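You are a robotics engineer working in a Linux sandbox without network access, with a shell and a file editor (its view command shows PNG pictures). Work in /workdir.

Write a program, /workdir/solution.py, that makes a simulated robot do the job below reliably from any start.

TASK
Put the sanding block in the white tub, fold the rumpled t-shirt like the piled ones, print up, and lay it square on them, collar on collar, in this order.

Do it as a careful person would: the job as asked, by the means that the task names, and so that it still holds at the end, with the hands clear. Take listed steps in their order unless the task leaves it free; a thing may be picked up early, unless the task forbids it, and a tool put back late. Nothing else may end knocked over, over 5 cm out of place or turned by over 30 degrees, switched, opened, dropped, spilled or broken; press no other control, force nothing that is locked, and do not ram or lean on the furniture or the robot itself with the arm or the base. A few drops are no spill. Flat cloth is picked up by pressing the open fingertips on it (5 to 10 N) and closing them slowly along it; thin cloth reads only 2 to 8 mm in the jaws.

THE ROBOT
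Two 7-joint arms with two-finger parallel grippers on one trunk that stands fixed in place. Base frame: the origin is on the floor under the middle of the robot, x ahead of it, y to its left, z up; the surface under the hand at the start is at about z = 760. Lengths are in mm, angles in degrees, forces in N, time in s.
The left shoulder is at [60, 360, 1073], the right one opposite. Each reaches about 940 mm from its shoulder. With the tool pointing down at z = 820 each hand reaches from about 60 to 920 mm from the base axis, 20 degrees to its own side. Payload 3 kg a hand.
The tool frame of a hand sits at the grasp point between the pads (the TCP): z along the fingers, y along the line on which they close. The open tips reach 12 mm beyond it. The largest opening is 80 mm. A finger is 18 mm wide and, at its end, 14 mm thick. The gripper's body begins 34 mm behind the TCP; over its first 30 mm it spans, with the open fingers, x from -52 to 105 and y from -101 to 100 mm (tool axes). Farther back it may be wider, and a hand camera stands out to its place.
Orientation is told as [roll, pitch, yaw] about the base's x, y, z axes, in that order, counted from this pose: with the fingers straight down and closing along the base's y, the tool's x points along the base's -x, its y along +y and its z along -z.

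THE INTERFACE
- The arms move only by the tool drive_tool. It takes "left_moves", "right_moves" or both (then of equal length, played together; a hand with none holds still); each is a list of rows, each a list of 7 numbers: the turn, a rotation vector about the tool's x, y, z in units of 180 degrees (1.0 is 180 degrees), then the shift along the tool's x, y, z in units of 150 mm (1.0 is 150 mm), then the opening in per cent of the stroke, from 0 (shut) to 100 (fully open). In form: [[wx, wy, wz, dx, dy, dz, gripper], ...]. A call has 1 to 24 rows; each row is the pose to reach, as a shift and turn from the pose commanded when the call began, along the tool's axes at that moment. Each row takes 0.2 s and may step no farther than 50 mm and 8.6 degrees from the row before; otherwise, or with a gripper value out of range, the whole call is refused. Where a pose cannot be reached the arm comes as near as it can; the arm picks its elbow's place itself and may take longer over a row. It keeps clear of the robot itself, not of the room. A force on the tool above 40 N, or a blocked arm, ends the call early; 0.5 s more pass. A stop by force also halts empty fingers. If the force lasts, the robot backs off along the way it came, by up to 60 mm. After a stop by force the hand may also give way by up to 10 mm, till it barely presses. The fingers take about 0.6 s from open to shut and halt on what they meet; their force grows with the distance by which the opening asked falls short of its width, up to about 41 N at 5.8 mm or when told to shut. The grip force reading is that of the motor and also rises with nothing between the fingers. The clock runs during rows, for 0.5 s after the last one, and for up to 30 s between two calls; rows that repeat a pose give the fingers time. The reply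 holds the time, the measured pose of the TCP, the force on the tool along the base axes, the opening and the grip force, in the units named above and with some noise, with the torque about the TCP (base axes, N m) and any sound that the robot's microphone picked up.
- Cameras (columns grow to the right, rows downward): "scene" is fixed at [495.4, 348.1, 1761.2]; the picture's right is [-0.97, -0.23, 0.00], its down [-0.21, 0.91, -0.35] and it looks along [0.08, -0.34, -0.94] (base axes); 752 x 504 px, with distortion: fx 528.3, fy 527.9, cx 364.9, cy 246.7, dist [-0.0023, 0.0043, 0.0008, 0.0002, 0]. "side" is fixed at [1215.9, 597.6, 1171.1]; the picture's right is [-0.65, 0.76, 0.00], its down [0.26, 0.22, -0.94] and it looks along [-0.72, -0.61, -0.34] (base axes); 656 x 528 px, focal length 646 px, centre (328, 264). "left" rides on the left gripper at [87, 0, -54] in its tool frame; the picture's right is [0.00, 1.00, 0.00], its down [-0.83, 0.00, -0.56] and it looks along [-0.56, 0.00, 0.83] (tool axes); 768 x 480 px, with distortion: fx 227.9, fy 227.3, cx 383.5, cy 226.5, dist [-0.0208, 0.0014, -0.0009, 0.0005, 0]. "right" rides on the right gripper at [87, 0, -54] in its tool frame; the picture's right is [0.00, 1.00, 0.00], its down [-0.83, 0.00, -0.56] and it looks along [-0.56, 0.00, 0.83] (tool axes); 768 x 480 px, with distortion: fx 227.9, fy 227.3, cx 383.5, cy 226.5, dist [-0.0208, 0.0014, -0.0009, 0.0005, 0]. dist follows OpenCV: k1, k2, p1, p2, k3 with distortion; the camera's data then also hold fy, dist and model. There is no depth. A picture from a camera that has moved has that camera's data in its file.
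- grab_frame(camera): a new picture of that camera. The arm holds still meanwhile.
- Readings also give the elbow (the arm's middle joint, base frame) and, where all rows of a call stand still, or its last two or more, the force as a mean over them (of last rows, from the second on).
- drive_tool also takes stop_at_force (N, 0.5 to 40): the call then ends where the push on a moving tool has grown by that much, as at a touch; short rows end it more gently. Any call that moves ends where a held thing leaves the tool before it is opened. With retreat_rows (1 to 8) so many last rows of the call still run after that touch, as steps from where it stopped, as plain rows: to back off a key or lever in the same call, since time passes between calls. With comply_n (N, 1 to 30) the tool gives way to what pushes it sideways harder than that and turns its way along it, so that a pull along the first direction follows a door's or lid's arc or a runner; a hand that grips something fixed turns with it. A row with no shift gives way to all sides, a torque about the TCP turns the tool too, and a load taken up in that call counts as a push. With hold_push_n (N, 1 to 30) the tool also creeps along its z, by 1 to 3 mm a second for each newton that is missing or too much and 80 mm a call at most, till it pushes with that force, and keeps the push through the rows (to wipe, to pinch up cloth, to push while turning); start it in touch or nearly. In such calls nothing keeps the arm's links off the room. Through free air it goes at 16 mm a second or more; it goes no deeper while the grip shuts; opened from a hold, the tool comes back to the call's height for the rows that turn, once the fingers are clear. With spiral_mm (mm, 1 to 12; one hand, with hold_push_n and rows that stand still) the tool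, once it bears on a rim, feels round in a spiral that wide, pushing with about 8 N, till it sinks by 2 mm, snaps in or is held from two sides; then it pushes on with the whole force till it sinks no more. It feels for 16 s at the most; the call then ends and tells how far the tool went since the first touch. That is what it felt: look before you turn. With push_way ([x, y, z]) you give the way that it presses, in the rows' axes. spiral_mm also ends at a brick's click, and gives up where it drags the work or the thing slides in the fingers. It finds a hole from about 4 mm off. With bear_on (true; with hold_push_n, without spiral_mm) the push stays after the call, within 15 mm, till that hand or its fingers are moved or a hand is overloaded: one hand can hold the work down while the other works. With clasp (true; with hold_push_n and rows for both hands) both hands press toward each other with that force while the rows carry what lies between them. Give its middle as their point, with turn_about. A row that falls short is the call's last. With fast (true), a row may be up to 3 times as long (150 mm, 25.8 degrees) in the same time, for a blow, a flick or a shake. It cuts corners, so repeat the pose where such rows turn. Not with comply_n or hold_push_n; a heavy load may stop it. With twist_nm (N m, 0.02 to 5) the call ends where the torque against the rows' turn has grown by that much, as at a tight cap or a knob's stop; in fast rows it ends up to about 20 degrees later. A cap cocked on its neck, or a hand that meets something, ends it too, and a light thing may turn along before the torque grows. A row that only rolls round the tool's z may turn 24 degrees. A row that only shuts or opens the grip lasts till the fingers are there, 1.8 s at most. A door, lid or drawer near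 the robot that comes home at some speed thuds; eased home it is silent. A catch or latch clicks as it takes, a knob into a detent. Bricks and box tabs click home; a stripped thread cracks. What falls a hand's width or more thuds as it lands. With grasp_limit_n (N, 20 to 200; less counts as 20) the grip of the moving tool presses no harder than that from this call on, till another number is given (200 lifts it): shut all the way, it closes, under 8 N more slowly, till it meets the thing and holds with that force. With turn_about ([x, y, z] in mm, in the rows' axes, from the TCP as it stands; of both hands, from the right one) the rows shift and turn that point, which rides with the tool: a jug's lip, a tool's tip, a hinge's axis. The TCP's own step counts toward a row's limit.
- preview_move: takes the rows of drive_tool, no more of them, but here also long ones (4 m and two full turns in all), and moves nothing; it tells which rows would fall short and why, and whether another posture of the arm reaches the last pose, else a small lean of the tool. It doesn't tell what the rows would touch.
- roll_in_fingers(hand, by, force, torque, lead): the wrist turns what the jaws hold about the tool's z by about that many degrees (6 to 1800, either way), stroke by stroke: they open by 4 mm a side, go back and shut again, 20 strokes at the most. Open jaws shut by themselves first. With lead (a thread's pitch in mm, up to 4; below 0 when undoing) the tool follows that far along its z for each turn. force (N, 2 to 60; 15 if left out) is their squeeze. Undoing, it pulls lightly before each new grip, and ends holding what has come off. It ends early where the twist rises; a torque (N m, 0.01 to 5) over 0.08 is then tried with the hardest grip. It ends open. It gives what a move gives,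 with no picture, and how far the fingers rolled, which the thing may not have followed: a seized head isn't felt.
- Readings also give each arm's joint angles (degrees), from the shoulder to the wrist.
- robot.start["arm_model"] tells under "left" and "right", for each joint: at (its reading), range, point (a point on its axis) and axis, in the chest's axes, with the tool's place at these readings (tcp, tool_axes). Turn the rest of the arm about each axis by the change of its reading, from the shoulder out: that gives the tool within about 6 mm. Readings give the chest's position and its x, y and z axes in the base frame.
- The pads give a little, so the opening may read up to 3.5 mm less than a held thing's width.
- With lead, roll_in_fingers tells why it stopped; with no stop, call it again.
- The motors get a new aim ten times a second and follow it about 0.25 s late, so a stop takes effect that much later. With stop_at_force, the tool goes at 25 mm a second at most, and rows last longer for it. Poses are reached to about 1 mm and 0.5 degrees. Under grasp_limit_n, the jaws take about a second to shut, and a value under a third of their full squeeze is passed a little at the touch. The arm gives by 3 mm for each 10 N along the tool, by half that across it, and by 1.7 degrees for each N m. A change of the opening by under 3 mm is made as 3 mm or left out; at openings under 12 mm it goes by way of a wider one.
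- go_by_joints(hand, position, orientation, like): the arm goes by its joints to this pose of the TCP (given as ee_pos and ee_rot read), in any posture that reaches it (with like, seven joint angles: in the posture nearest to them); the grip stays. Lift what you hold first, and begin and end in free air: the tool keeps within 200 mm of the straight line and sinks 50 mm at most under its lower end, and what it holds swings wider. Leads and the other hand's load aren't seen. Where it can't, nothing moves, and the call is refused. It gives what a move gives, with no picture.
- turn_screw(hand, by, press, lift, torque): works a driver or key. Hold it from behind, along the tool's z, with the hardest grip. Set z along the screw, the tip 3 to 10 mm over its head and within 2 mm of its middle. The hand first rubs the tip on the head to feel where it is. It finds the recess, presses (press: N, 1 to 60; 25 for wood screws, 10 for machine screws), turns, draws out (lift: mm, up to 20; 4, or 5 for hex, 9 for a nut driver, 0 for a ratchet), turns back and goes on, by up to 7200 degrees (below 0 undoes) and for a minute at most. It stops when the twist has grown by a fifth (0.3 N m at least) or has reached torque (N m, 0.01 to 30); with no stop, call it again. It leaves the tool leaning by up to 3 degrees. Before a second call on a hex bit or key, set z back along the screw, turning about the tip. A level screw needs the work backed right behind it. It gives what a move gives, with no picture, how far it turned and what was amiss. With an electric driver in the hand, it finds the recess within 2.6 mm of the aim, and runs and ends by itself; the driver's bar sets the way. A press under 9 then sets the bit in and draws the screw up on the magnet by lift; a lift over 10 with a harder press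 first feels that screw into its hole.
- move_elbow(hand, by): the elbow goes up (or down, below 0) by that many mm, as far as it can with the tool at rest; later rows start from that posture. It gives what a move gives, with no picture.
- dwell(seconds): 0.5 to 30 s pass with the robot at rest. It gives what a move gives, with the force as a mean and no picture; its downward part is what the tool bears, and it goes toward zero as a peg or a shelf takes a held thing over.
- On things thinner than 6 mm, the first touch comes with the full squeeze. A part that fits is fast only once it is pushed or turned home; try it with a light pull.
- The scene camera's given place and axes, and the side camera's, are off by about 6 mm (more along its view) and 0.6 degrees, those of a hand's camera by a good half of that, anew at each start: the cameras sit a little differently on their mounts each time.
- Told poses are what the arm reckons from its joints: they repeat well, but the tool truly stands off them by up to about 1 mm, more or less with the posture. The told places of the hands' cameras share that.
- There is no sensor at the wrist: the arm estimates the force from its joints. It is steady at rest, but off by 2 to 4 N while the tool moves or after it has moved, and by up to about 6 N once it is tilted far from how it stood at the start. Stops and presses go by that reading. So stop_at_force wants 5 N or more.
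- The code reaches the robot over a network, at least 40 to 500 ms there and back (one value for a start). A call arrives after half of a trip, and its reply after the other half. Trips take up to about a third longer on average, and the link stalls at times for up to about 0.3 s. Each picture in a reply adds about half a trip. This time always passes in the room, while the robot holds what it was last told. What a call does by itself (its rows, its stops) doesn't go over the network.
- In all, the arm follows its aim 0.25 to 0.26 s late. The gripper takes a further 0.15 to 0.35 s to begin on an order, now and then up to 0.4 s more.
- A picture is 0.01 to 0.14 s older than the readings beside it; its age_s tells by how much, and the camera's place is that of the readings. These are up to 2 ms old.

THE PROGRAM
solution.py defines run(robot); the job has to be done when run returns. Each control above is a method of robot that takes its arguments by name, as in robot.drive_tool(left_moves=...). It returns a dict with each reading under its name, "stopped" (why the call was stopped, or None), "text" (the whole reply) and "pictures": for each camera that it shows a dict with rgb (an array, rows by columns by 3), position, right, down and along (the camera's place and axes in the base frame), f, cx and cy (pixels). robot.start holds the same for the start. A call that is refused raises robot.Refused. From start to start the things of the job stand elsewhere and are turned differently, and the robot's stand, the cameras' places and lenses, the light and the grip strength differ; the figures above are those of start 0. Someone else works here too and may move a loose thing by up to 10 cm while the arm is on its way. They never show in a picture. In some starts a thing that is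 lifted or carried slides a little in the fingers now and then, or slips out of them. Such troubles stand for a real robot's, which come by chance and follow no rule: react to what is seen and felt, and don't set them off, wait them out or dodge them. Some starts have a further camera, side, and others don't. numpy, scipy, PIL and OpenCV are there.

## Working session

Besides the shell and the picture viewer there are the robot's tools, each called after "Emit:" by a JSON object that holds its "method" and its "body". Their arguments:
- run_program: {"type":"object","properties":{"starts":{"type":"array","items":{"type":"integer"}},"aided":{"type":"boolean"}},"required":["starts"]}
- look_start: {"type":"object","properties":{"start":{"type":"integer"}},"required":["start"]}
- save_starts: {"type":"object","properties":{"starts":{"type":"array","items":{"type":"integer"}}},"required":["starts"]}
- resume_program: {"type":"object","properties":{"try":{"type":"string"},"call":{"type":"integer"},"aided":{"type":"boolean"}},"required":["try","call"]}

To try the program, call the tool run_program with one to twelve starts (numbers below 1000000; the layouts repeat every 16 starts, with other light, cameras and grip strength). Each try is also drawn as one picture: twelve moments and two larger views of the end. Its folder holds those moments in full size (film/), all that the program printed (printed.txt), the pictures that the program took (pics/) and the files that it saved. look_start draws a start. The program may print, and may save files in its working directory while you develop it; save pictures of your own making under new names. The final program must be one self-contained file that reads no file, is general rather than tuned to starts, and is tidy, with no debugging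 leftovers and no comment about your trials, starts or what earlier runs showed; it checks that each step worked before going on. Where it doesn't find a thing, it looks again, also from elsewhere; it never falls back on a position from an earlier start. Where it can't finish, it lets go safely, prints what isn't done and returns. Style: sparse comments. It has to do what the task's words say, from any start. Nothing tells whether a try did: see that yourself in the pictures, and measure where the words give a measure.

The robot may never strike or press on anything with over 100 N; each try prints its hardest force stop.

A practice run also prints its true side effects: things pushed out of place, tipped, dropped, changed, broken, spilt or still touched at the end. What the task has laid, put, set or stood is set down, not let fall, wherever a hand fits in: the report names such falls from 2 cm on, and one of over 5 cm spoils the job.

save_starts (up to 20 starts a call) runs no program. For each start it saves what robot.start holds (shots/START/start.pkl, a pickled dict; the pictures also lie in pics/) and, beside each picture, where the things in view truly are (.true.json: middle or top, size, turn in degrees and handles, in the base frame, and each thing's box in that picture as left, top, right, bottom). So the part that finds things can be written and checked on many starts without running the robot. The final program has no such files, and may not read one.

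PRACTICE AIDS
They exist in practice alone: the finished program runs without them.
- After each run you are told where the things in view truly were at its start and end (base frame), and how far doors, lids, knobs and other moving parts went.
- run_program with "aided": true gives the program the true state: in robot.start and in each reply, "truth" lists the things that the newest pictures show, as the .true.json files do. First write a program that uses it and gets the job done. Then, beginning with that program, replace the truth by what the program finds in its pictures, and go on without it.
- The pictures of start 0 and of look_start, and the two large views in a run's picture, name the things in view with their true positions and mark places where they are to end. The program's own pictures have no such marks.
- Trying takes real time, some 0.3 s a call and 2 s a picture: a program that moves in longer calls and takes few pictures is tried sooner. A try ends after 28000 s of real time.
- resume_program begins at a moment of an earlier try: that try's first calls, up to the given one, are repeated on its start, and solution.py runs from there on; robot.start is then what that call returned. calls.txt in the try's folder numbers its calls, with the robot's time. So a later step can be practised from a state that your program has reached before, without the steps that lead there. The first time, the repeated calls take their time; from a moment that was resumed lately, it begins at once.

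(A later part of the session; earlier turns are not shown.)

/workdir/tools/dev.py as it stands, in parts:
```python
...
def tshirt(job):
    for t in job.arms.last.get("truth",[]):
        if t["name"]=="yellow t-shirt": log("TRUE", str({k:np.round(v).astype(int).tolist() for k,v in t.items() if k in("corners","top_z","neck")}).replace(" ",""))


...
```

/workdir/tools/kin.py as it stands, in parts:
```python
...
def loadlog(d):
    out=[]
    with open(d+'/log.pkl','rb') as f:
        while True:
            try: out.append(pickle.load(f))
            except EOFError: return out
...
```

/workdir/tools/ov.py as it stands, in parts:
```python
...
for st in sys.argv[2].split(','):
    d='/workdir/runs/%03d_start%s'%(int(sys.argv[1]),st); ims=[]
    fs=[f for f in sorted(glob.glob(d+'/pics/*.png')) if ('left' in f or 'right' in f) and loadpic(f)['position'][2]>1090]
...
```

View /workdir/view/a.png

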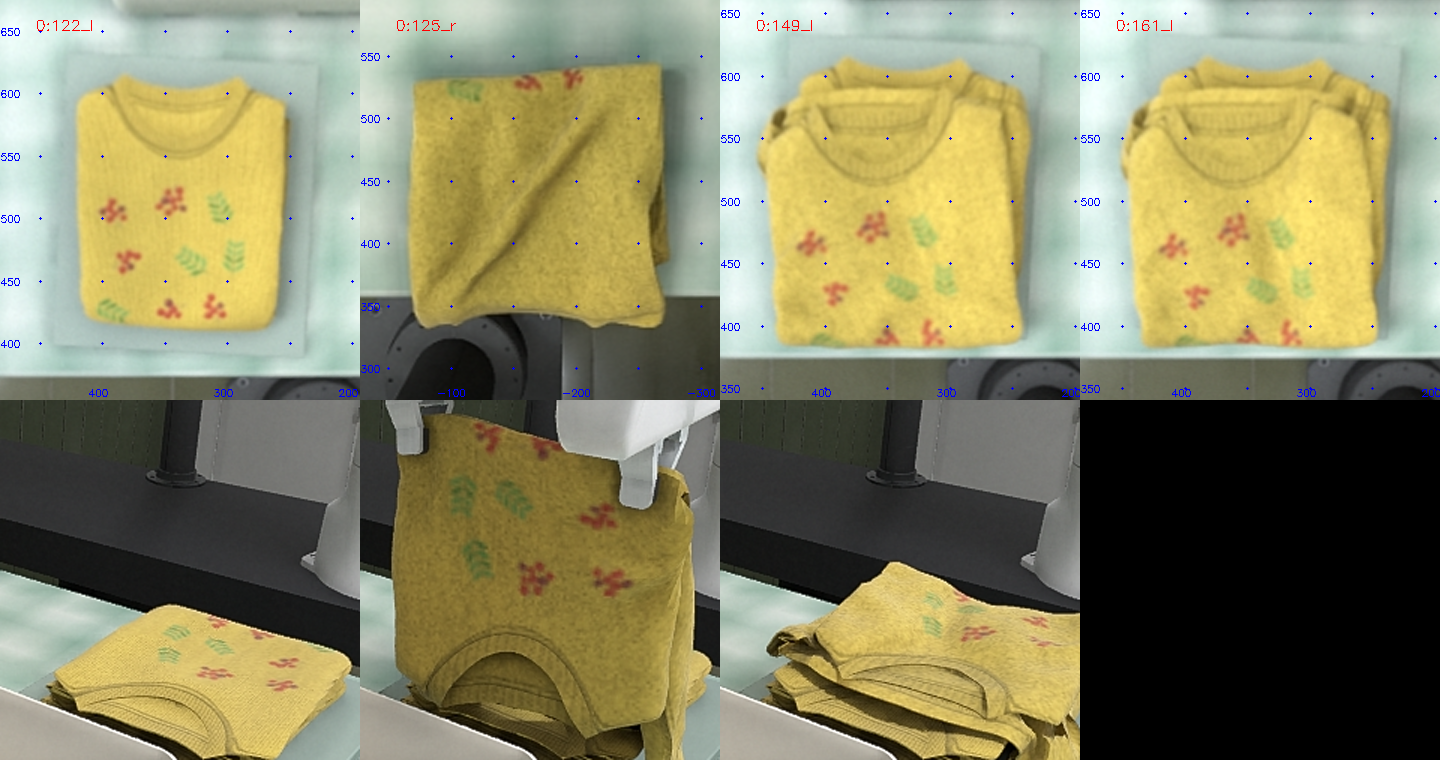

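```bash
cd /workdir; cat > tools/tr.py <<'EOF'
exec(open('/workdir/tools/kin.py').read())
import sys
L=loadlog('/workdir/runs/%03d_start%s'%(int(sys.argv[1]),sys.argv[2])); t0=float(sys.argv[3]) if len(sys.argv)>3 else 0; last=None
for i,(name,kw,r) in enumerate(L):
    for t in r.get('truth',[]):
        if t['name']=='yellow t-shirt' and r.get('time',0)>=t0:
            oc=np.array(t['own_corners']+[t['neck']]).astype(int)
            if last is None or abs(oc-last).max()>3: print(i,round(r['time']),str(oc.tolist()).replace(' ',''),t['top_z'])
            last=oc
EOF
python3 tools/tr.py 33 0 120 | head -14; python3 tools/tr.py 34 0; python3 tools/ov.py 33 0 3 250 4
```

```text
55 122 [[767,11,765],[764,-303,765],[467,-298,767],[465,35,774],[357,-164,762]] 788.0
62 133 [[772,4,765],[762,-297,774],[466,-306,766],[465,34,774],[357,-175,762]] 787.0
63 136 [[772,5,764],[758,-216,778],[463,-254,778],[465,34,774],[356,-173,762]] 797.0
64 142 [[772,4,764],[759,-224,779],[464,-254,779],[465,34,774],[356,-173,762]] 799.0
65 144 [[772,4,764],[760,-205,781],[463,-252,779],[465,34,774],[356,-173,762]] 796.0
71 156 [[772,5,763],[760,-205,781],[463,-252,779],[465,34,770],[356,-173,762]] 796.0
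72 158 [[761,1,776],[762,-201,781],[465,-248,778],[467,36,768],[358,-167,762]] 795.0
73 162 [[764,-78,783],[763,-201,781],[465,-248,778],[473,-137,782],[358,-167,762]] 800.0
74 164 [[761,-74,788],[763,-197,781],[465,-248,778],[476,-136,781],[358,-167,762]] 796.0
75 166 [[770,-114,782],[763,-198,781],[465,-248,778],[478,-151,776],[358,-167,762]] 795.0
79 179 [[770,-114,782],[763,-197,780],[466,-244,776],[478,-157,769],[358,-167,762]] 797.0
85 190 [[776,-108,780],[755,-205,788],[477,-246,776],[490,-160,769],[367,-169,762]] 797.0
86 195 [[478,-123,932],[454,-226,943],[477,-246,776],[490,-160,768],[367,-169,762]] 950.0
87 197 [[378,-125,807],[356,-223,818],[476,-245,774],[489,-160,768],[367,-169,762]] 826.0
0 204 [[341,-95,710],[348,-230,738],[476,-245,774],[490,-161,768],[367,-169,762]] 804.0
1 206 [[337,-95,710],[348,-230,738],[476,-245,774],[490,-161,768],[367,-169,762]] 804.0
15 229 [[335,-95,711],[347,-229,738],[478,-248,768],[490,-160,768],[367,-169,762]] 796.0
16 232 [[333,-93,727],[342,-228,752],[485,-247,769],[497,-159,768],[375,-169,762]] 795.0
17 235 [[401,-57,857],[432,-248,868],[441,-247,1011],[445,-157,1030],[448,-156,901]] 1091.0
19 242 [[608,442,861],[639,281,877],[644,266,1016],[636,348,1038],[642,347,908]] 1102.0
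20 243 [[596,450,787],[632,276,805],[638,265,940],[636,349,961],[639,347,831]] 1026.0Traceback (most recent call last):
  File "/workdir/tools/tr.py", line 8, in <module>
    if last is None or abs(oc-last).max()>3: print(i,round(r['time']),str(oc.tolist()).replace(' ',''),t['top_z'])
                                                           ~^^^^^^^^
KeyError: 'time'
```

View /workdir/view/a.png

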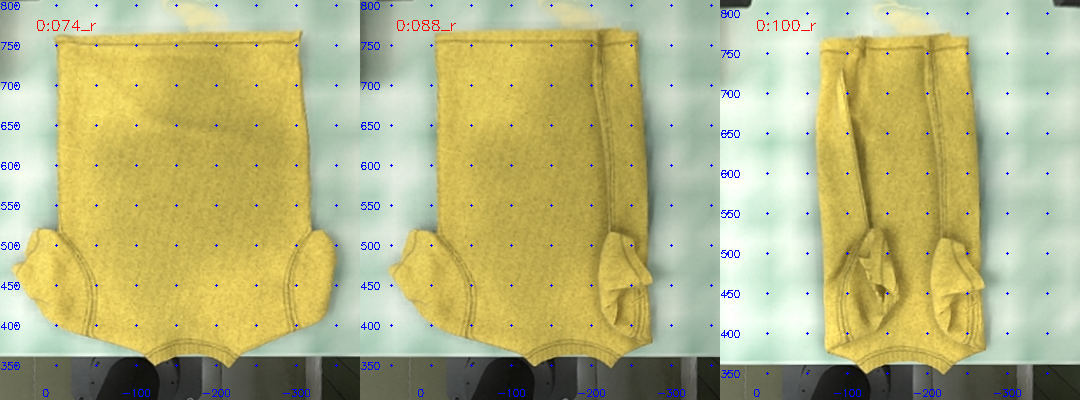

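```bash
cd /workdir && ls src tools && wc -l src/* && cat src/a_base.py && cat tools/run_full.py tools/dev.py tools/mk.sh
```

```text
src:
a_base.py
b_vis.py
c_arm.py
c_plan.py
d_job.py

tools:
dev.py
ed.py
fake.py
kin.py
mk.sh
ov.py
run_full.py
run_stack.py
sheet.py
show.py
show2.py
sides.py
t.py
tr.py
u.py
  191 src/a_base.py
  322 src/b_vis.py
   73 src/c_arm.py
  166 src/c_plan.py
  416 src/d_job.py
 1168 total
"""Put the sanding block in the tub, then fold the t-shirt and lay it on the pile.

Lengths are in mm and angles in degrees, in the base frame. The state of a hand is
[x, y, z, yaw, lean about x, lean about y, opening].
"""
import heapq
import itertools

import cv2
import numpy as np
from scipy.spatial.transform import Rotation

HANDS = ("left", "right")
SIDE = {"left": 1, "right": -1}
SHOULDER = {h: np.array([60.0, 360.0 * SIDE[h], 1073.0]) for h in HANDS}
DOWN = np.diag([-1.0, 1.0, -1.0])

TABLE = 760.0
TIP = TABLE + 12  # height of the TCP when the fingertips touch the table
CRUISE = TABLE + 150

BLOCK = (85.0, 55.0, 29.0)
TUB = (300.0, 230.0, 80.0)
PILE = (205.0, 178.0, 51.0)


def log(*words, **options):  #DEV
    with open("dev.txt", "a") as f: print(*words, file=f, **options)  #DEV


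class Trouble(Exception):
    """A step did not go as planned; it may be tried again."""


class Blocked(Trouble):
    """A move was not begun because there is no room for it."""


def unit(v):
    return np.asarray(v, float) / max(np.linalg.norm(v), 1e-9)


def way(angle):
    return np.array([np.cos(np.radians(angle)), np.sin(np.radians(angle))])


def angle_of(v):
    return float(np.degrees(np.arctan2(v[1], v[0])))


def across(v):
    return np.array([-v[1], v[0]])


def wrap(angle, period=360.0):
    return (angle + period / 2) % period - period / 2


def gap(a, b):
    return float(np.linalg.norm(np.subtract(a, b)))


def state(xy, z, yaw, opening, lean=(0.0, 0.0)):
    return np.array([xy[0], xy[1], z, yaw, lean[0], lean[1], opening], float)


def changed(s, xy=None, z=None, opening=None, up=0.0):
    s = s.copy()
    s[:2] = s[:2] if xy is None else xy
    s[2] = (s[2] if z is None else z) + up
    s[6] = s[6] if opening is None else opening
    return s


def leaning(direction, degrees):
    """The lean that swings the fingertips toward a horizontal direction."""
    return -across(unit(direction[:2])) * degrees


def axes(s):
    lean, yaw = (cv2.Rodrigues(np.radians(turn))[0] for turn in ([s[4], s[5], 0.0], [0.0, 0.0, s[3]]))
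    return lean @ yaw @ DOWN


def rectangle(centre, yaw, length, width):
    u = way(yaw)
    signs = ((1, 1), (-1, 1), (-1, -1), (1, -1))
    return np.array([centre + a * length / 2 * u + b * width / 2 * across(u) for a, b in signs])


class Frame:
    """Places on a shirt: u runs from the origin against the heading, v across it to the left."""

    def __init__(self, origin, heading):
        self.origin, self.heading = origin, heading
        self.u, self.v = -way(heading), across(way(heading))

    def at(self, u, v):
        return self.origin + u * self.u + v * self.v

    def of(self, points):
        return (points - self.origin) @ self.u, (points - self.origin) @ self.v


def arch(a, b, rise, sway=(0.0, 0.0)):
    """States that lead from a to b over an arch, with an extra lean at its top."""
    top = state((0, 0), rise, 0, 0, sway)
    return [changed(a + (b - a) * (1 - np.cos(t)) / 2 + top * np.sin(t), opening=0) for t in np.linspace(0, np.pi, 11)[1:]]


def cut(start, legs, step, repeat=True):
    """Cuts legs, each {hand: state}, into rows that are short enough."""
    now = {h: start[h] for leg in legs for h in leg}
    rows = []
    for leg in legs:
        goal = {**now, **leg}
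        n = int(repeat or any(gap(goal[h], now[h]) > 2 for h in now))
        for h in now:
            d = goal[h] - now[h]
            n = max(n, int(np.ceil(max(np.linalg.norm(d[:3]) / step, np.linalg.norm(d[3:6]) / 7.5))))
        for k in range(1, n + 1):
            rows.append({h: changed(now[h] + (goal[h] - now[h]) * k / n, opening=goal[h][6]) for h in now})
        now = goal
    return rows


class Arms:
    """Drives the hands through lists of states and keeps the latest readings."""

    def __init__(self, robot):
        self.robot = robot
        self.last = robot.start
        self.at = {h: state((0, 0), 0, 0, self.width(h)) for h in HANDS}
        self.tint = {}
        self.linkage = {h: Linkage(robot.start, h) for h in HANDS}
        self.take(robot.start)

    def take(self, reply):
        self.last = reply
        for h in HANDS:
            turn = Rotation.from_euler("xyz", reply[h + "_ee_rot"], degrees=True)
            up = turn.apply([0.0, 0.0, 1.0])
            lean = across(unit(up[:2])) * np.degrees(np.arccos(np.clip(up[2], -1, 1)))
            rest = Rotation.from_rotvec([*lean, 0.0], degrees=True).inv() * turn
            old = self.at[h]
            yaw = old[3] + wrap(angle_of(rest.apply([1.0, 0.0, 0.0])) - old[3])
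            self.at[h] = np.array([*reply[h + "_ee_pos"], yaw, *lean, old[6]])

    def width(self, h):
        return self.last[h + "_width"]

    def joints(self, h):
        return np.radians(self.last[h + "_joint angles"])

    def swivel(self, h, joints):
        """Swings an elbow to the posture given, with the hand in place."""
        self.take(self.robot.go_by_joints(hand=h, position=self.last[h + "_ee_pos"], orientation=self.last[h + "_ee_rot"],
                                          like=np.degrees(joints).tolist()))

    def go(self, *legs, step=45.0, **options):
        """Returns why the robot stopped early, or None."""
        rows = cut(self.at, legs, step)
        for first in range(0, len(rows), 20):
            part = rows[first:first + 20]
            moves = {}
            for h in part[0]:
                p, frame = self.at[h][:3], axes(self.at[h])
                moves[h + "_moves"] = [
                    [*(Rotation.from_matrix(frame.T @ axes(r[h])).as_rotvec() / np.pi).tolist(),
                     *(frame.T @ (r[h][:3] - p) / 150).tolist(), float(np.clip(r[h][6] / 0.8, 0, 100))]
                    for r in part]
            reply = self.robot.drive_tool(**moves, **options)
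            self.at.update(part[-1])
            self.take(reply)
            if reply["stopped"]:
                return reply["stopped"]
            if "hold_push_n" not in options and any(gap(self.at[h][:3], s[:3]) > 20 for h, s in part[-1].items()):
                log("SHORT", [s.round().tolist() for s in part[-1].values()], [l for l in reply["text"].split("\n") if "reach" in l])  #DEV
                return "a hand fell short of its goal"
        return None

    def move(self, *legs, **options):
        stopped = self.go(*legs, **options)
        if stopped:
            raise Trouble(f"a move was stopped: {stopped}")

    def look(self, h):
        picture = self.robot.grab_frame(camera=h)["pictures"][h]
        view = View(picture, self.at[h], self.width(h), self.tint.get(h))
        self.tint[h] = view.tint
        return view


def run(robot):
    robot = Logged(robot)
    job = Job(robot)
    view = job.survey()
    job.put_block(view)
    room = job.room
    found = blobs(view.cloth(TABLE + 20) & room.top() & (GRID[..., 1] < room.pile[0][1] - 110), 10000)
    frame, outline = job.lay_out(found[0].mean(0) if found else None)
    job.fold_shirt(frame, outline)
    job.stack(frame)
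    side(robot); tshirt(job)


def dev_job(robot, n):
    LAY={0:((901,-226),(816,253,-90),(519,337,-92)),1:((851,-176),(741,289,-89),(466,380,-90)),2:((751,-176),(663,292,-92),(369,390,-89)),
    5:((751,-276),(650,198,-88),(369,226,-87)),9:((851,-276),(758,199,-89),(473,224,-88)),13:((951,-176),(845,305,-90),(567,382,-87)),15:((751,-176),(646,295,-87),(364,362,-91))}
    d,t,p=LAY[n%16]
    job=Job(robot)
    job.room=Room((d[0]-548,d[1]-342,d[0]),(np.array(t[:2],float),t[2]),(np.array(p[:2],float)-[11,3],p[2]+90))
    for h in HANDS:
        if job.arms.width(h)<12: job.arms.at[h][6]=0
    return job

def side(robot):
    try: robot.grab_frame(camera="side")
    except Exception: pass

def tshirt(job):
    for t in job.arms.last.get("truth",[]):
        if t["name"]=="yellow t-shirt": log("TRUE", str({k:np.round(v).astype(int).tolist() for k,v in t.items() if k in("corners","top_z","neck")}).replace(" ",""))


class Logged:
    def __init__(self, robot):
        import pickle
        self._r, self._log, self._p = robot, [], pickle
        self.start, self.Refused = robot.start, robot.Refused
        self._add("start", {}, robot.start)

    def _add(self, name, kw, reply):
        with open("log.pkl", "ab") as f:
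            self._p.dump((name, kw, {k: v for k, v in reply.items() if k != "pictures"}), f)

    def __getattr__(self, name):
        def call(**kw):
            reply = getattr(self._r, name)(**kw)
            self._add(name, kw, reply)
            return reply
        return call


def guarded(body):
    def run(robot):
        try:
            body(Logged(robot))
        except Exception as e:
            import traceback
            log(traceback.format_exc()); print("FAILED", repr(e)[:150])
    return run
#!/bin/bash
cd /workdir; cat src/[a-y]_*.py tools/dev.py - > solution.py; python3 -m py_compile solution.py
```

```bash
cd /workdir && cat src/b_vis.py
```

```text
# Seeing. Pictures are mapped onto horizontal planes, in a grid whose rows run along x.

CELL = 2.0
ORIGIN = np.array([100.0, -760.0])
GRID = ORIGIN + CELL * np.indices((500, 720)).transpose(1, 2, 0)


def to_mm(pixels):
    return ORIGIN + CELL * np.asarray(pixels, float).reshape(-1, 2)[:, ::-1]


def to_pixels(points):
    return ((np.asarray(points, float) - ORIGIN) / CELL)[..., ::-1]


def sample(layer, points):
    uv = to_pixels(np.reshape(points, (-1, 1, 2))).astype(np.float32)
    values = cv2.remap(layer.astype(np.float32), uv[..., 0], uv[..., 1], cv2.INTER_LINEAR)
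    return values.reshape(np.shape(points)[:-1])


def filled(points):
    mask = np.zeros(GRID.shape[:2], np.uint8)
    hull = cv2.convexHull(np.round(to_pixels(points) * 16).astype(np.int32))
    return cv2.fillConvexPoly(mask, hull, 1, cv2.LINE_8, 4) > 0


def morph(mask, operation, diameter):
    n = 2 * int(diameter / CELL / 2) + 1
    return cv2.morphologyEx(mask.astype(np.uint8), operation, cv2.getStructuringElement(cv2.MORPH_ELLIPSE, (n, n))) > 0


def blobs(mask, least):
    """Outlines of the patches of at least that area, largest first."""
    found = cv2.findContours(mask.astype(np.uint8), cv2.RETR_EXTERNAL, cv2.CHAIN_APPROX_NONE)[0]
    return sorted((o for o in map(to_mm, found) if area(o) >= least), key=area, reverse=True)


def area(outline):
    return cv2.contourArea(outline.astype(np.float32))


def inside(outline):
    mask = np.zeros(GRID.shape[:2], np.uint8)
    return cv2.fillPoly(mask, [np.round(to_pixels(outline)).astype(np.int32)], 1) > 0


def bounding(outline):
    """Centre, yaw of the long side, length and width of the smallest rectangle."""
    centre, (a, b), yaw = cv2.minAreaRect(outline.astype(np.float32))
    return np.array(centre), yaw + 90 * (b > a), max(a, b), min(a, b)


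def corners_of(box):
    return np.array(list(itertools.product(*box)), float)


class View:
    """A picture of a hand camera, with its colours measured against the tablecloth."""

    def __init__(self, picture, hand, opening, tint=None):
        self.picture = picture
        self.eye = np.asarray(picture["position"], float)
        rgb = cv2.GaussianBlur(picture["rgb"].astype(np.float32), (0, 0), 0.6) + 6
        seen = np.ones(rgb.shape[:2], np.uint8)
        own = [((-55, 36), (-104, 104), (-45, -32))]
        for side in (1, -1):
            own.append(((-13, 13), side * (opening / 2 + np.array([-3, 22])), (-15, 15)))
            own.append(((-16, 18), side * (opening / 2 + np.array([2, 42])), (-40, -12)))
        for box in own:
            uv = self.project(hand[:3] + corners_of(box) @ axes(hand).T, bent=False)
            cv2.fillConvexPoly(seen, cv2.convexHull(uv.astype(np.int32)), 0)
        red, yellow = np.log(rgb[..., 0] / rgb[..., 1]), np.log(rgb[..., 1] / rgb[..., 2])
        self.image = np.dstack([red, yellow, rgb[..., :2].max(-1), seen])
        self.planes = {}
        red, yellow, light, seen = self.plane(TABLE)
        pale = seen & (np.abs(yellow) < 0.3) & (np.abs(red) < 0.3) & (GRID[..., 1] > -450) & (GRID[..., 0] < 750)
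        pale &= (light > 0.6 * np.percentile(light[pale], 95)) & (light < 252)
        self.tint = tint or (np.median(red[pale]), np.median(yellow[pale]))
        self.image = (self.image - [*self.tint, 0, 0]) / [1, 1, np.median(light[pale]), 1]
        self.planes = {}

    def project(self, points, bent=True):
        c = self.picture
        d = points - self.eye
        depth = np.maximum(d @ c["along"], 1.0)
        x, y = d @ c["right"] / depth, d @ c["down"] / depth
        if bent:
            k1, k2, p1, p2, k3 = c.get("dist", np.zeros(5))
            r2 = np.minimum(x * x + y * y, 5.0)
            k = 1 + r2 * (k1 + r2 * (k2 + r2 * k3))
            x, y = x * k + 2 * p1 * x * y + p2 * (r2 + 2 * x * x), y * k + p1 * (r2 + 2 * y * y) + 2 * p2 * x * y
        return np.stack([c["cx"] + c["f"] * x, c["cy"] + c.get("fy", c["f"]) * y], -1)

    def plane(self, z):
        """Redness, yellowness, brightness and visibility of the plane at height z."""
        if z not in self.planes:
            uv = self.project(np.dstack([GRID, np.full(GRID.shape[:2], z)])).clip(-1e4, 1e4).astype(np.float32)
            top = cv2.remap(self.image.astype(np.float32), uv[..., 0], uv[..., 1], cv2.INTER_LINEAR)
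            self.planes[z] = top[..., 0], top[..., 1], top[..., 2], top[..., 3] > 0.99
        return self.planes[z]

    def cloth(self, z):
        red, yellow, light, seen = self.plane(z)
        plain = seen & (yellow > 0.4) & (yellow > 1.5 * red) & (light > 0.2)
        printed = (yellow > 0.25) | (red > 0.25)
        return plain | printed & morph(plain, cv2.MORPH_CLOSE, 50)

    def berries(self, z):
        red, yellow, light, seen = self.plane(z)
        return seen & (red > 0.36) & (red > 0.75 * yellow) & (light > 0.4)

    def shadow(self, outline, z_low, z_high, z):
        """Where an upright prism appears on the plane at height z."""
        return np.vstack([self.eye[:2] + (outline - self.eye[:2]) * (self.eye[2] - z) / (self.eye[2] - h)
                          for h in (z_low, z_high)])

    def fit_box(self, mask, known, size, centre, yaw, taper=0.0):
        """Fits a box that stands on the table to a mask at the height of its top."""
        top = TABLE + size[2]
        gain = np.where(mask, 1, -1) * known

        def covered(q):
            foot = rectangle(q[:2], q[2], size[0] - taper, size[1] - taper)
            return filled(np.vstack([rectangle(q[:2], q[2], *size[:2]), self.shadow(foot, TABLE, TABLE, top)]))

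        best = np.array([*centre, yaw])
        score = gain[covered(best)].sum()
        for step in (16, 8, 4, 2, 1):
            better = True
            while better:
                better = False
                for move in np.vstack([np.eye(3), -np.eye(3)]) * [1, 1, 100 / size[0]] * step:
                    new = gain[covered(best + move)].sum()
                    if new > score:
                        best, score, better = best + move, new, True
        model = covered(best) & known
        match = (model & mask).sum() / max((model | mask & known).sum(), 1)
        return best[:2], best[2], match * min(1.0, known[covered(best)].mean() / 0.6)


def find_table(view):
    """The table's near edge, its right end and the front of what stands at its back."""
    _, _, light, seen = view.plane(TABLE)
    light = np.ma.array(light, mask=~seen)
    x, y = GRID[:, 0, 0], GRID[0, :, 1]

    def rise(profile, places):
        jump = (profile[8:] - profile[:-8]).filled(0)
        k = np.convolve(jump, np.hanning(7), "same").argmax()
        return places[k + 4] if jump[k] > 0.12 else None

    near = rise(np.ma.median(light[x < 560][:, np.abs(y) < 350], axis=1), x)
    if near is None:
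        return None
    right = rise(np.ma.median(light[(x > near + 20) & (x < near + 280)][:, y < -350], axis=0), y)
    if right is None:
        return None
    dark = morph(light.filled(1) < 0.42, cv2.MORPH_OPEN, 6) & (GRID[..., 0] > near + 350)
    dark = dark[:, (y > right + 100) & (y < right + 600)]
    if dark.any(0).sum() < 20:
        return None
    return near, right, np.percentile(x[dark.argmax(0)][dark.any(0)], 25)


def find_tub(view, region):
    """Centre and yaw of the tub, which is whiter than the tablecloth."""
    red, yellow, light, seen = view.plane(TABLE + TUB[2])
    known = seen & (red < 0.3) & (yellow < 0.4)
    fits = []
    for level in (0.075, 0.055, 0.1):
        white = known & region & (cv2.GaussianBlur(red, (0, 0), 2) > level) & (yellow < 0.2) & (light > 0.35)
        white = morph(morph(morph(white, cv2.MORPH_OPEN, 14), cv2.MORPH_CLOSE, 14), cv2.MORPH_OPEN, 50)
        for outline in blobs(white, 25000)[:4]:
            centre, yaw, length, _ = bounding(outline)
            if length < 480:
                fits += [view.fit_box(inside(outline), known, TUB, centre, yaw + turn, 30) for turn in (0, 90)]
        if any(f[2] > 0.92 for f in fits):
            break
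    best = max(fits, key=lambda f: f[2], default=None)
    if best: log("tubfit %.2f" % best[2], end=" ")  #DEV
    return best[:2] if best and best[2] > 0.82 else None


def find_pile(view, region):
    """Centre of the pile and the direction of its collars."""
    z = TABLE + PILE[2]
    fits = []
    for outline in blobs(morph(view.cloth(z) & region, cv2.MORPH_OPEN, 14), 25000):
        berries = view.berries(z) & inside(outline)
        centre, yaw, length, width = bounding(outline)
        if berries.sum() * CELL ** 2 > 300 and area(outline) > 0.8 * length * width:
            fit = max((view.fit_box(inside(outline), view.plane(z)[3], PILE, centre, yaw + turn, 16) for turn in (0, 90)),
                      key=lambda f: f[2])
            away = (fit[0] - GRID[berries].mean(0)) @ way(fit[1])
            fits.append((fit[0], wrap(fit[1] + 180 * (away < 0)), fit[2]))
    best = max(fits, key=lambda f: f[2], default=None)
    return best[:2] if best and best[2] > 0.85 else None


def find_block(view, region):
    """Centre, yaw and size of the block as it lies, flat or on its side."""
    fits = []
    for size in (BLOCK, (BLOCK[0], BLOCK[2], BLOCK[1])):
        red, yellow, light, seen = view.plane(TABLE + size[2])
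        red, yellow = cv2.GaussianBlur(red, (0, 0), 1), cv2.GaussianBlur(yellow, (0, 0), 1)
        cork = seen & (red > 0.15) & (yellow > 0.13) & (yellow < 1.7 * red) & (light > 0.15)
        for outline in blobs(morph(cork, cv2.MORPH_OPEN, 12), 1500):
            centre, yaw, length, _ = bounding(outline)
            if length < 150 and region[inside(outline)].mean() > 0.5 and np.median(red[inside(outline)]) > 0.23:
                fit = max((view.fit_box(inside(outline), seen, size, centre, yaw + turn) for turn in (0, 90)),
                          key=lambda f: f[2])
                fits.append((fit[0], fit[1], size, fit[2] - 0.08 * (size != BLOCK)))
    best = max(fits, key=lambda f: f[3], default=None)
    return best[:3] if best and best[3] > 0.68 else None


def find_shirt(view, region, z=TABLE + 5):
    """Outline of the shirt, or None unless all of it is in view."""
    found = blobs(morph(view.cloth(z) & region, cv2.MORPH_OPEN, 4), 12000)
    if not found or sample(~view.plane(z)[3], found[0]).mean() > 0.01:
        return None
    return found[0]


def farthest_pair(outline):
    hull = cv2.convexHull(outline.astype(np.float32))[:, 0].astype(float)
    spans = np.linalg.norm(hull[:, None] - hull, axis=2)
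    return hull[list(np.unravel_index(spans.argmax(), spans.shape))]


def grip_point(outline, tip, depth):
    """A point that far inside the cloth from a tip, and the direction in which the tip points."""
    near = GRID[inside(outline) & (np.linalg.norm(GRID - tip, axis=2) < 2 * depth + 6)]
    out = unit(tip - near.mean(0))
    return tip - depth * out, out


def fit_line(points):
    vx, vy, x, y = cv2.fitLine(points.astype(np.float32), cv2.DIST_HUBER, 0, 0.01, 0.01)[:, 0].astype(float)
    return np.array([x, y]), np.array([vx, vy])


def crossing(a, b):
    (p, u), (q, v) = a, b
    return p + u * ((q - p) @ across(v)) / (u @ across(v))


def even(outline, spacing=3.0):
    """The outline at even steps, counter-clockwise."""
    ring = np.vstack([outline, outline[:1]])
    if cv2.contourArea(outline.astype(np.float32), True) < 0:
        ring = ring[::-1]
    run = np.r_[0, np.cumsum(np.linalg.norm(np.diff(ring, axis=0), axis=1))]
    at = np.arange(0, run[-1], spacing)
    return np.stack([np.interp(at, run, ring[:, k]) for k in (0, 1)], 1)


def find_hem(view, outline):
    """The corners of the hem: the ends of a straight, stitched edge with square ends."""
    ring = even(outline)
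    n = len(ring)
    light = np.log(view.plane(TABLE + 5)[2] + 0.05)
    before, after = ring - np.roll(ring, 10, 0), np.roll(ring, -10, 0) - ring
    bend = wrap(np.degrees(np.arctan2(after[:, 1], after[:, 0]) - np.arctan2(before[:, 1], before[:, 0])))
    peaks = [i for i in range(n) if bend[i] > 30 and bend[i] >= bend[np.arange(i - 6, i + 7) % n].max()]
    best = None
    for i, j in itertools.permutations(peaks, 2):
        a, b = ring[i], ring[j]
        count = (j - i) % n
        if not 225 < gap(a, b) < 335 or count * 3 > 1.3 * gap(a, b):
            continue
        edge = ring[(i + np.arange(count)) % n]
        inward = across(unit(b - a))
        bow = np.abs((edge - a) @ inward).max()
        slant = [abs(wrap(angle_of(ring[k % n] - c) - angle_of(inward))) for k, c in ((i - 28, a), (j + 28, b))]
        profile = np.array([np.median(sample(light, edge[6:-6] + inward * d)) for d in range(5, 28, 2)])
        stitch = np.median(profile) - profile[1:7].min()
        cost = bow / 12 + sum(slant) / 35 + abs(gap(a, b) - 303) / 35 - min(stitch, 0.1) / 0.05
        if best is None or cost < best[0]:
            best = cost, a, b
    if best: log("hemcost %.1f" % best[0], end=" ")  #DEV
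    return best[1:] if best and best[0] < 3.0 else None


def hem_frame(hem):
    return Frame((hem[0] + hem[1]) / 2, angle_of(hem[1] - hem[0]) - 90)


def find_neck(outline, frame):
    """The point midway between the tips of the collar."""
    u, v = frame.of(outline)
    middle = np.median(v[u > u.max() - 30])
    tips = []
    for side in (1, -1):
        half = (side * (v - middle) > 12) & (side * (v - middle) < 85)
        if not half.any():
            return frame.at(u.max(), middle)
        tips.append(outline[half & (u > u[half].max() - 2.5)].mean(0))
    return np.mean(tips, 0)


def edge_of(outline, frame, side, first, last):
    """How far out the cloth reaches on one side, at steps of 20 along the frame."""
    u, v = frame.of(outline)
    return np.array([(side * v[np.abs(u - at) < 10]).max(initial=-1000) for at in np.arange(first, last + 1, 20)])


def lies_flat(outline, hem):
    """The frame through the middles of hem and neck, if the shirt lies spread out."""
    frame = hem_frame(hem)
    neck = find_neck(outline, frame)
    square, frame = frame.heading, Frame(frame.origin, angle_of(frame.origin - neck))
    body = np.array([edge_of(outline, frame, side, 30, 210) for side in (1, -1)])
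    shoulders = np.array([edge_of(outline, frame, side, 290, 350) for side in (1, -1)])
    log("flat? len %.0f skew %.0f body %.0f..%.0f sh %.0f" % (gap(neck, frame.origin), wrap(square - frame.heading), body.min(), body.max(), shoulders.min()), end=" ")  #DEV
    if 408 < gap(neck, frame.origin) < 455 and abs(wrap(square - frame.heading)) < 5:
        if 136 < body.min() and body.max() < 176 and shoulders.min() > 135:
            return frame
    return None
```

```bash
cd /workdir && cat src/c_arm.py src/c_plan.py
```

```text
# The arms' joints, followed the way the robot moves them, to foresee where elbows and forearms go.

RADII = np.array([100] * 2 + [62] * 2 + [58] * 6 + [35] * 4 + [52] * 2 + [50] * 4 + [33] * 3)


class Linkage:
    def __init__(self, start, h):
        model, chest = start["arm_model"][h], np.array(start["chest position"])
        self.home = np.radians(model["at"])
        self.limits = np.radians(model["range"]).T
        self.axis = np.array([unit(a) for a in model["axis"]])
        self.point, self.tcp = np.array(model["point"]) + chest, np.array(model["tcp"]) + chest
        self.tool = Rotation.from_matrix(np.transpose(model["tool_axes"])).as_matrix()

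    def pose(self, q):
        """The TCP, the tool's axes, and each joint's axis and a point on it."""
        turn, shift, axis, point = np.eye(3), np.zeros(3), [], []
        for a, p, angle in zip(self.axis, self.point, q - self.home):
            axis.append(turn @ a)
            point.append(turn @ p + shift)
            turn = turn @ cv2.Rodrigues(a * angle)[0]
            shift = point[-1] - turn @ p
        return turn @ self.tcp + shift, turn @ self.tool, np.array(axis), np.array(point)

    def follow(self, q, s, free=1.0):
        """The joints after a short step to a state."""
        goal = axes(s)
        for _ in range(2):
            tcp, tool, axis, point = self.pose(q)
            jacobian = np.vstack([np.cross(axis, tcp - point).T / 1000, axis.T]) * free
            error = np.r_[(s[:3] - tcp) / 1000, cv2.Rodrigues(goal @ tool.T)[0][:, 0]]
            q = q + jacobian.T @ np.linalg.solve(jacobian @ jacobian.T + 1e-5 * np.eye(6), error)
        return q

    def posture(self, s, roll):
        """The joints for a state, with the elbow up and the upper arm rolled by that much."""
        q, first = self.home.copy(), state(self.tcp, self.tcp[2], 0, 0)
        for k in np.r_[np.linspace(0.1, 1, 10), 1]:
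            q[2] = self.home[2] + k * (np.radians(roll) - self.home[2])
            q = self.follow(q, first + k * (s - first), np.arange(7) != 2)
        return q

    def balls(self, q):
        """Centres of the balls, of the RADII, that cover the arm and its hand."""
        tcp, tool, axis, point = self.pose(q)
        shoulder, upper, elbow, wrist = point[[0, 2, 3, 4]]
        fore = axis[4] * np.sign(axis[4] @ (wrist - elbow))
        return np.array([shoulder, shoulder - [0, 0, 130]]
                        + [shoulder + (upper - shoulder) * t for t in (0.4, 0.7)]
                        + [elbow + axis[3] * d for d in (-58, 0, 58)]
                        + [wrist - fore * d for d in (320, 260, 210)]
                        + [wrist - fore * d + axis[5] * 80 for d in (200, 150, 100, 50)]
                        + [wrist + axis[5] * d for d in (0, 75)]
                        + [tcp - tool[:, 2] * d for d in (130, 180, 230, 260)]
                        + [tcp + tool @ p for p in ((0, 69, -80), (0, -69, -80), (75, 0, -72))])

    def course(self, states, wall, present=None):
        """The posture in which to begin these states (None for the present one), and the balls along them."""
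        options = []
        for roll in [None] * (present is not None) + [0, 10, -10, 22, -22, 40, -40]:
            track = [present if roll is None else self.posture(states[0], roll)]
            for before, s in zip(states, states[1:]):
                track.append(self.follow(track[-1], s) if gap(before, s) else track[-1])
            balls = np.array([self.balls(q) for q in track])
            beyond = np.degrees(np.maximum(self.limits[0] - track, track - self.limits[1])).max()
            faults = (np.degrees(np.abs(track)[:, 2].max()) - 28, 3 * (beyond + 4), 3 * (wall + 24 - (balls[..., 1] - RADII).min()))
            cost = np.maximum(faults, 0).sum() + 8 * (roll is not None)
            options.append((cost, None if roll is None else track[0], balls))
            if cost <= 8:
                break
        return min(options, key=lambda o: o[0])[1:]


# Planning. The robot keeps clear only of its own arms, so every path is checked here.

GRIPPER = (((-33, 33), (-102, 102), (-130, -34)),  # body
           ((-53, 108), (-30, 30), (-100, -42)),  # camera and plug
           ((-55, 55), (-55, 55), (-300, -130)))  # wrist


def skin(box, spacing=22):
    ticks = [np.linspace(lo, hi, 2 + int((hi - lo) / spacing)) for lo, hi in box]
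    points = np.array(list(itertools.product(*ticks)))
    return points[(points[:, :, None] == np.array(box)).any((1, 2))]


SKIN = np.vstack([skin(box) for box in GRIPPER])


def distance_to_box(points, box):
    low, high = np.array(box, float).T
    out = np.maximum(low - points, points - high)
    return (np.linalg.norm(np.maximum(out, 0), axis=1) + np.minimum(out.max(1), 0)).min()


def between_hands(a, b):
    if gap(a[:2], b[:2]) > 330:
        return 100.0
    points = (a[:3] + SKIN @ axes(a).T - b[:3]) @ axes(b)
    return min(distance_to_box(points, box) for box in GRIPPER)


def stretch(h, s):
    """How far the arm's wrist is from its shoulder."""
    z = axes(s)[:, 2]
    wrist = s[:3] - 207 * z - SHOULDER[h]
    return gap(wrist, 88 * unit(wrist - (wrist @ z) * z))


def twist(h, s):
    """How far the hand is turned outward from the line of its arm."""
    return SIDE[h] * (s[3] - angle_of(s[:3] - 207 * axes(s)[:, 2] - SHOULDER[h]))


def reaching(h, s, level=False):
    """The nearest state in reach, or None; with level the yaw stays and both tips stay at one height."""
    out = unit(s[:2] - SHOULDER[h][:2]) if stretch(h, s) > 450 else way(180)
    if level:
        out = way(s[3]) * np.sign(way(s[3]) @ out)
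    for degrees in range(0, 50, 2):
        leant = s.copy()
        leant[4:6] += leaning(out, degrees)
        if 222 < stretch(h, leant) < 709:
            excess = twist(h, leant) - np.clip(twist(h, leant), -192, 104)
            leant[3] -= SIDE[h] * excess
            return None if level and excess else leant
    return None


def eased(start, legs, step):
    """The legs as short steps, each brought into reach; None if that cannot be done."""
    rows = [{h: reaching(h, s) for h, s in row.items()} for row in cut(start, legs, step, repeat=False)]
    return None if any(s is None for row in rows for s in row.values()) else rows


def aloft(at):
    """Legs that take the hands up over everything on the table, and apart if they are close."""
    farther = max(HANDS, key=lambda h: at[h][0]) if abs(at["left"][0] - at["right"][0]) > 150 else None
    high = {h: changed(s, z=max(s[2], CRUISE + 80 * (h == farther))) for h, s in at.items()}
    spread = unit(at["left"][:2] - at["right"][:2]) * max(0, 70 - between_hands(*high.values())) * 0.6
    return [high, {h: changed(s, xy=s[:2] + SIDE[h] * spread) for h, s in high.items()}]


def yaws(h, wanted, slack=0, step=15):
    """Yaws that the wrist may take, with how far each is from closing the wanted way."""
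    turns = [wrap(wanted, 180) + half + d for half in (-360, -180, 0, 180, 360) for d in range(-slack, slack + 1, step)]
    return [(yaw, abs(wrap(yaw - wanted, 180))) for yaw in turns if -250 < SIDE[h] * yaw < 130]


class Room:
    """Where the table, the tub and the pile are."""

    def __init__(self, table, tub, pile):
        self.near, self.right, self.back = table
        self.wall = self.right - 26
        self.tub, self.pile = tub, pile

    def solids(self, hollow):
        x, y = TUB[0] / 2, TUB[1] / 2
        high = (0, TABLE + TUB[2])
        walls = [((-x, x), (-y, -y + 6), high), ((-x, x), (y - 6, y), high), ((-x, -x + 6), (-y, y), high), ((x - 6, x), (-y, y), high)]
        yield from ((*self.tub, box) for box in (walls if hollow else [((-x, x), (-y, y), high)]))
        yield *self.pile, ((-110, 115), (-98, 98), (0, TABLE + PILE[2]))
        yield np.zeros(2), 0, ((self.back - 12, 2000), (-2000, self.right + 510), (0, TABLE + 255))  # drying box
        yield np.zeros(2), 0, ((self.back - 48, 2000), (self.right + 140, self.right + 275), (0, TABLE + 200))  # its handle
        yield np.zeros(2), 0, ((-1000, 2000), (-2000, self.wall), (0, 3000))

    def clearance(self, s, hollow=False):
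        points = s[:3] + SKIN @ axes(s).T
        least = points[:, 2].min() - TABLE
        for centre, yaw, box in self.solids(hollow):
            flat = (points[:, :2] - centre) @ np.array([way(yaw), across(way(yaw))]).T
            least = min(least, distance_to_box(np.column_stack([flat, points[:, 2]]), box))
        return least

    def risk(self, legs, hollow=False):
        """Zero for a path with room to spare, infinite for one that cannot be taken."""
        rows = eased(legs[0], legs, 45)
        if rows is None:
            return np.inf
        least = 100.0
        for row in [legs[0], *rows]:
            least = min(least, between_hands(*row.values()) if len(row) == 2 else self.clearance(*row.values(), hollow))
            if least < 4:
                return np.inf
        return 3 * max(0.0, 20 - least)

    def pinches(self, h, wish, onward):
        """Safe (cost, path) pairs for one hand, each starting with a pinch."""
        xy, closing, slack, opening, dip = wish
        options = []
        for yaw, off in yaws(h, closing - 90, slack):
            for extra in (0, 12, -12):
                s = reaching(h, state(xy, TIP, yaw, opening, leaning(way(yaw), extra) + dip), level=True)
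                if s is not None:
                    options.append((off / 3 + abs(yaw) / 30 + np.linalg.norm(s[4:6]), s))
        found = []
        for cost, s in sorted(options, key=lambda o: o[0]):
            path = [s] + onward(h, s)
            cost += self.risk([{h: s}])
            cost += self.risk([{h: t} for t in path]) if cost < np.inf else 0
            if cost < np.inf:
                found.append((cost, path))
            if len(found) == 10:
                break
        return found

    def plans(self, wishes, onward):
        """Legs for both hands, best first. A wish is (place, closing direction, its slack, opening, lean)."""
        pairs = itertools.product(*(self.pinches(h, wishes[h], onward) for h in HANDS))
        queue = sorted((left[0] + right[0], k, False, [dict(zip(HANDS, both)) for both in zip(left[1], right[1])])
                       for k, (left, right) in enumerate(pairs))
        while queue:
            cost, k, checked, legs = heapq.heappop(queue)
            if checked:
                yield legs
            elif (cost := cost + self.risk(legs[:1]) / 2 + self.risk(legs) / 2) < np.inf:
                heapq.heappush(queue, (cost, k, True, legs))

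    def margin(self, arms, start, legs):
        """How far the arms can stay from each other and from the wall along the legs."""
        rows = eased(start, legs, 45)
        if rows is None:
            return -np.inf
        rows = [start] + [{**start, **row} for row in rows]
        hands = min(between_hands(row["left"], row["right"]) for row in rows)
        if hands < 0:
            return hands
        left, right = (arms.linkage[h].course([row[h] for row in rows], self.wall)[1] for h in HANDS)
        apart = np.linalg.norm(left[:, :, None] - right[:, None], axis=3) - RADII - RADII[:, None]
        if apart.min() < -12: log("(pair %s/%d)" % (np.array(np.unravel_index(apart.argmin(), apart.shape)).tolist(), len(rows)), end="")  #DEV
        return min(hands, apart.min() + 20, (right[..., 1] - RADII).min() - self.wall - 4)

    def top(self):
        """The part of the table on which the shirt can lie, with a margin over the edge."""
        x, y = GRID[..., 0], GRID[..., 1]
        return (x > self.near - 90) & (x < self.back + 20) & (y > self.right - 20) & (y < self.pile[0][1] + 200)
```

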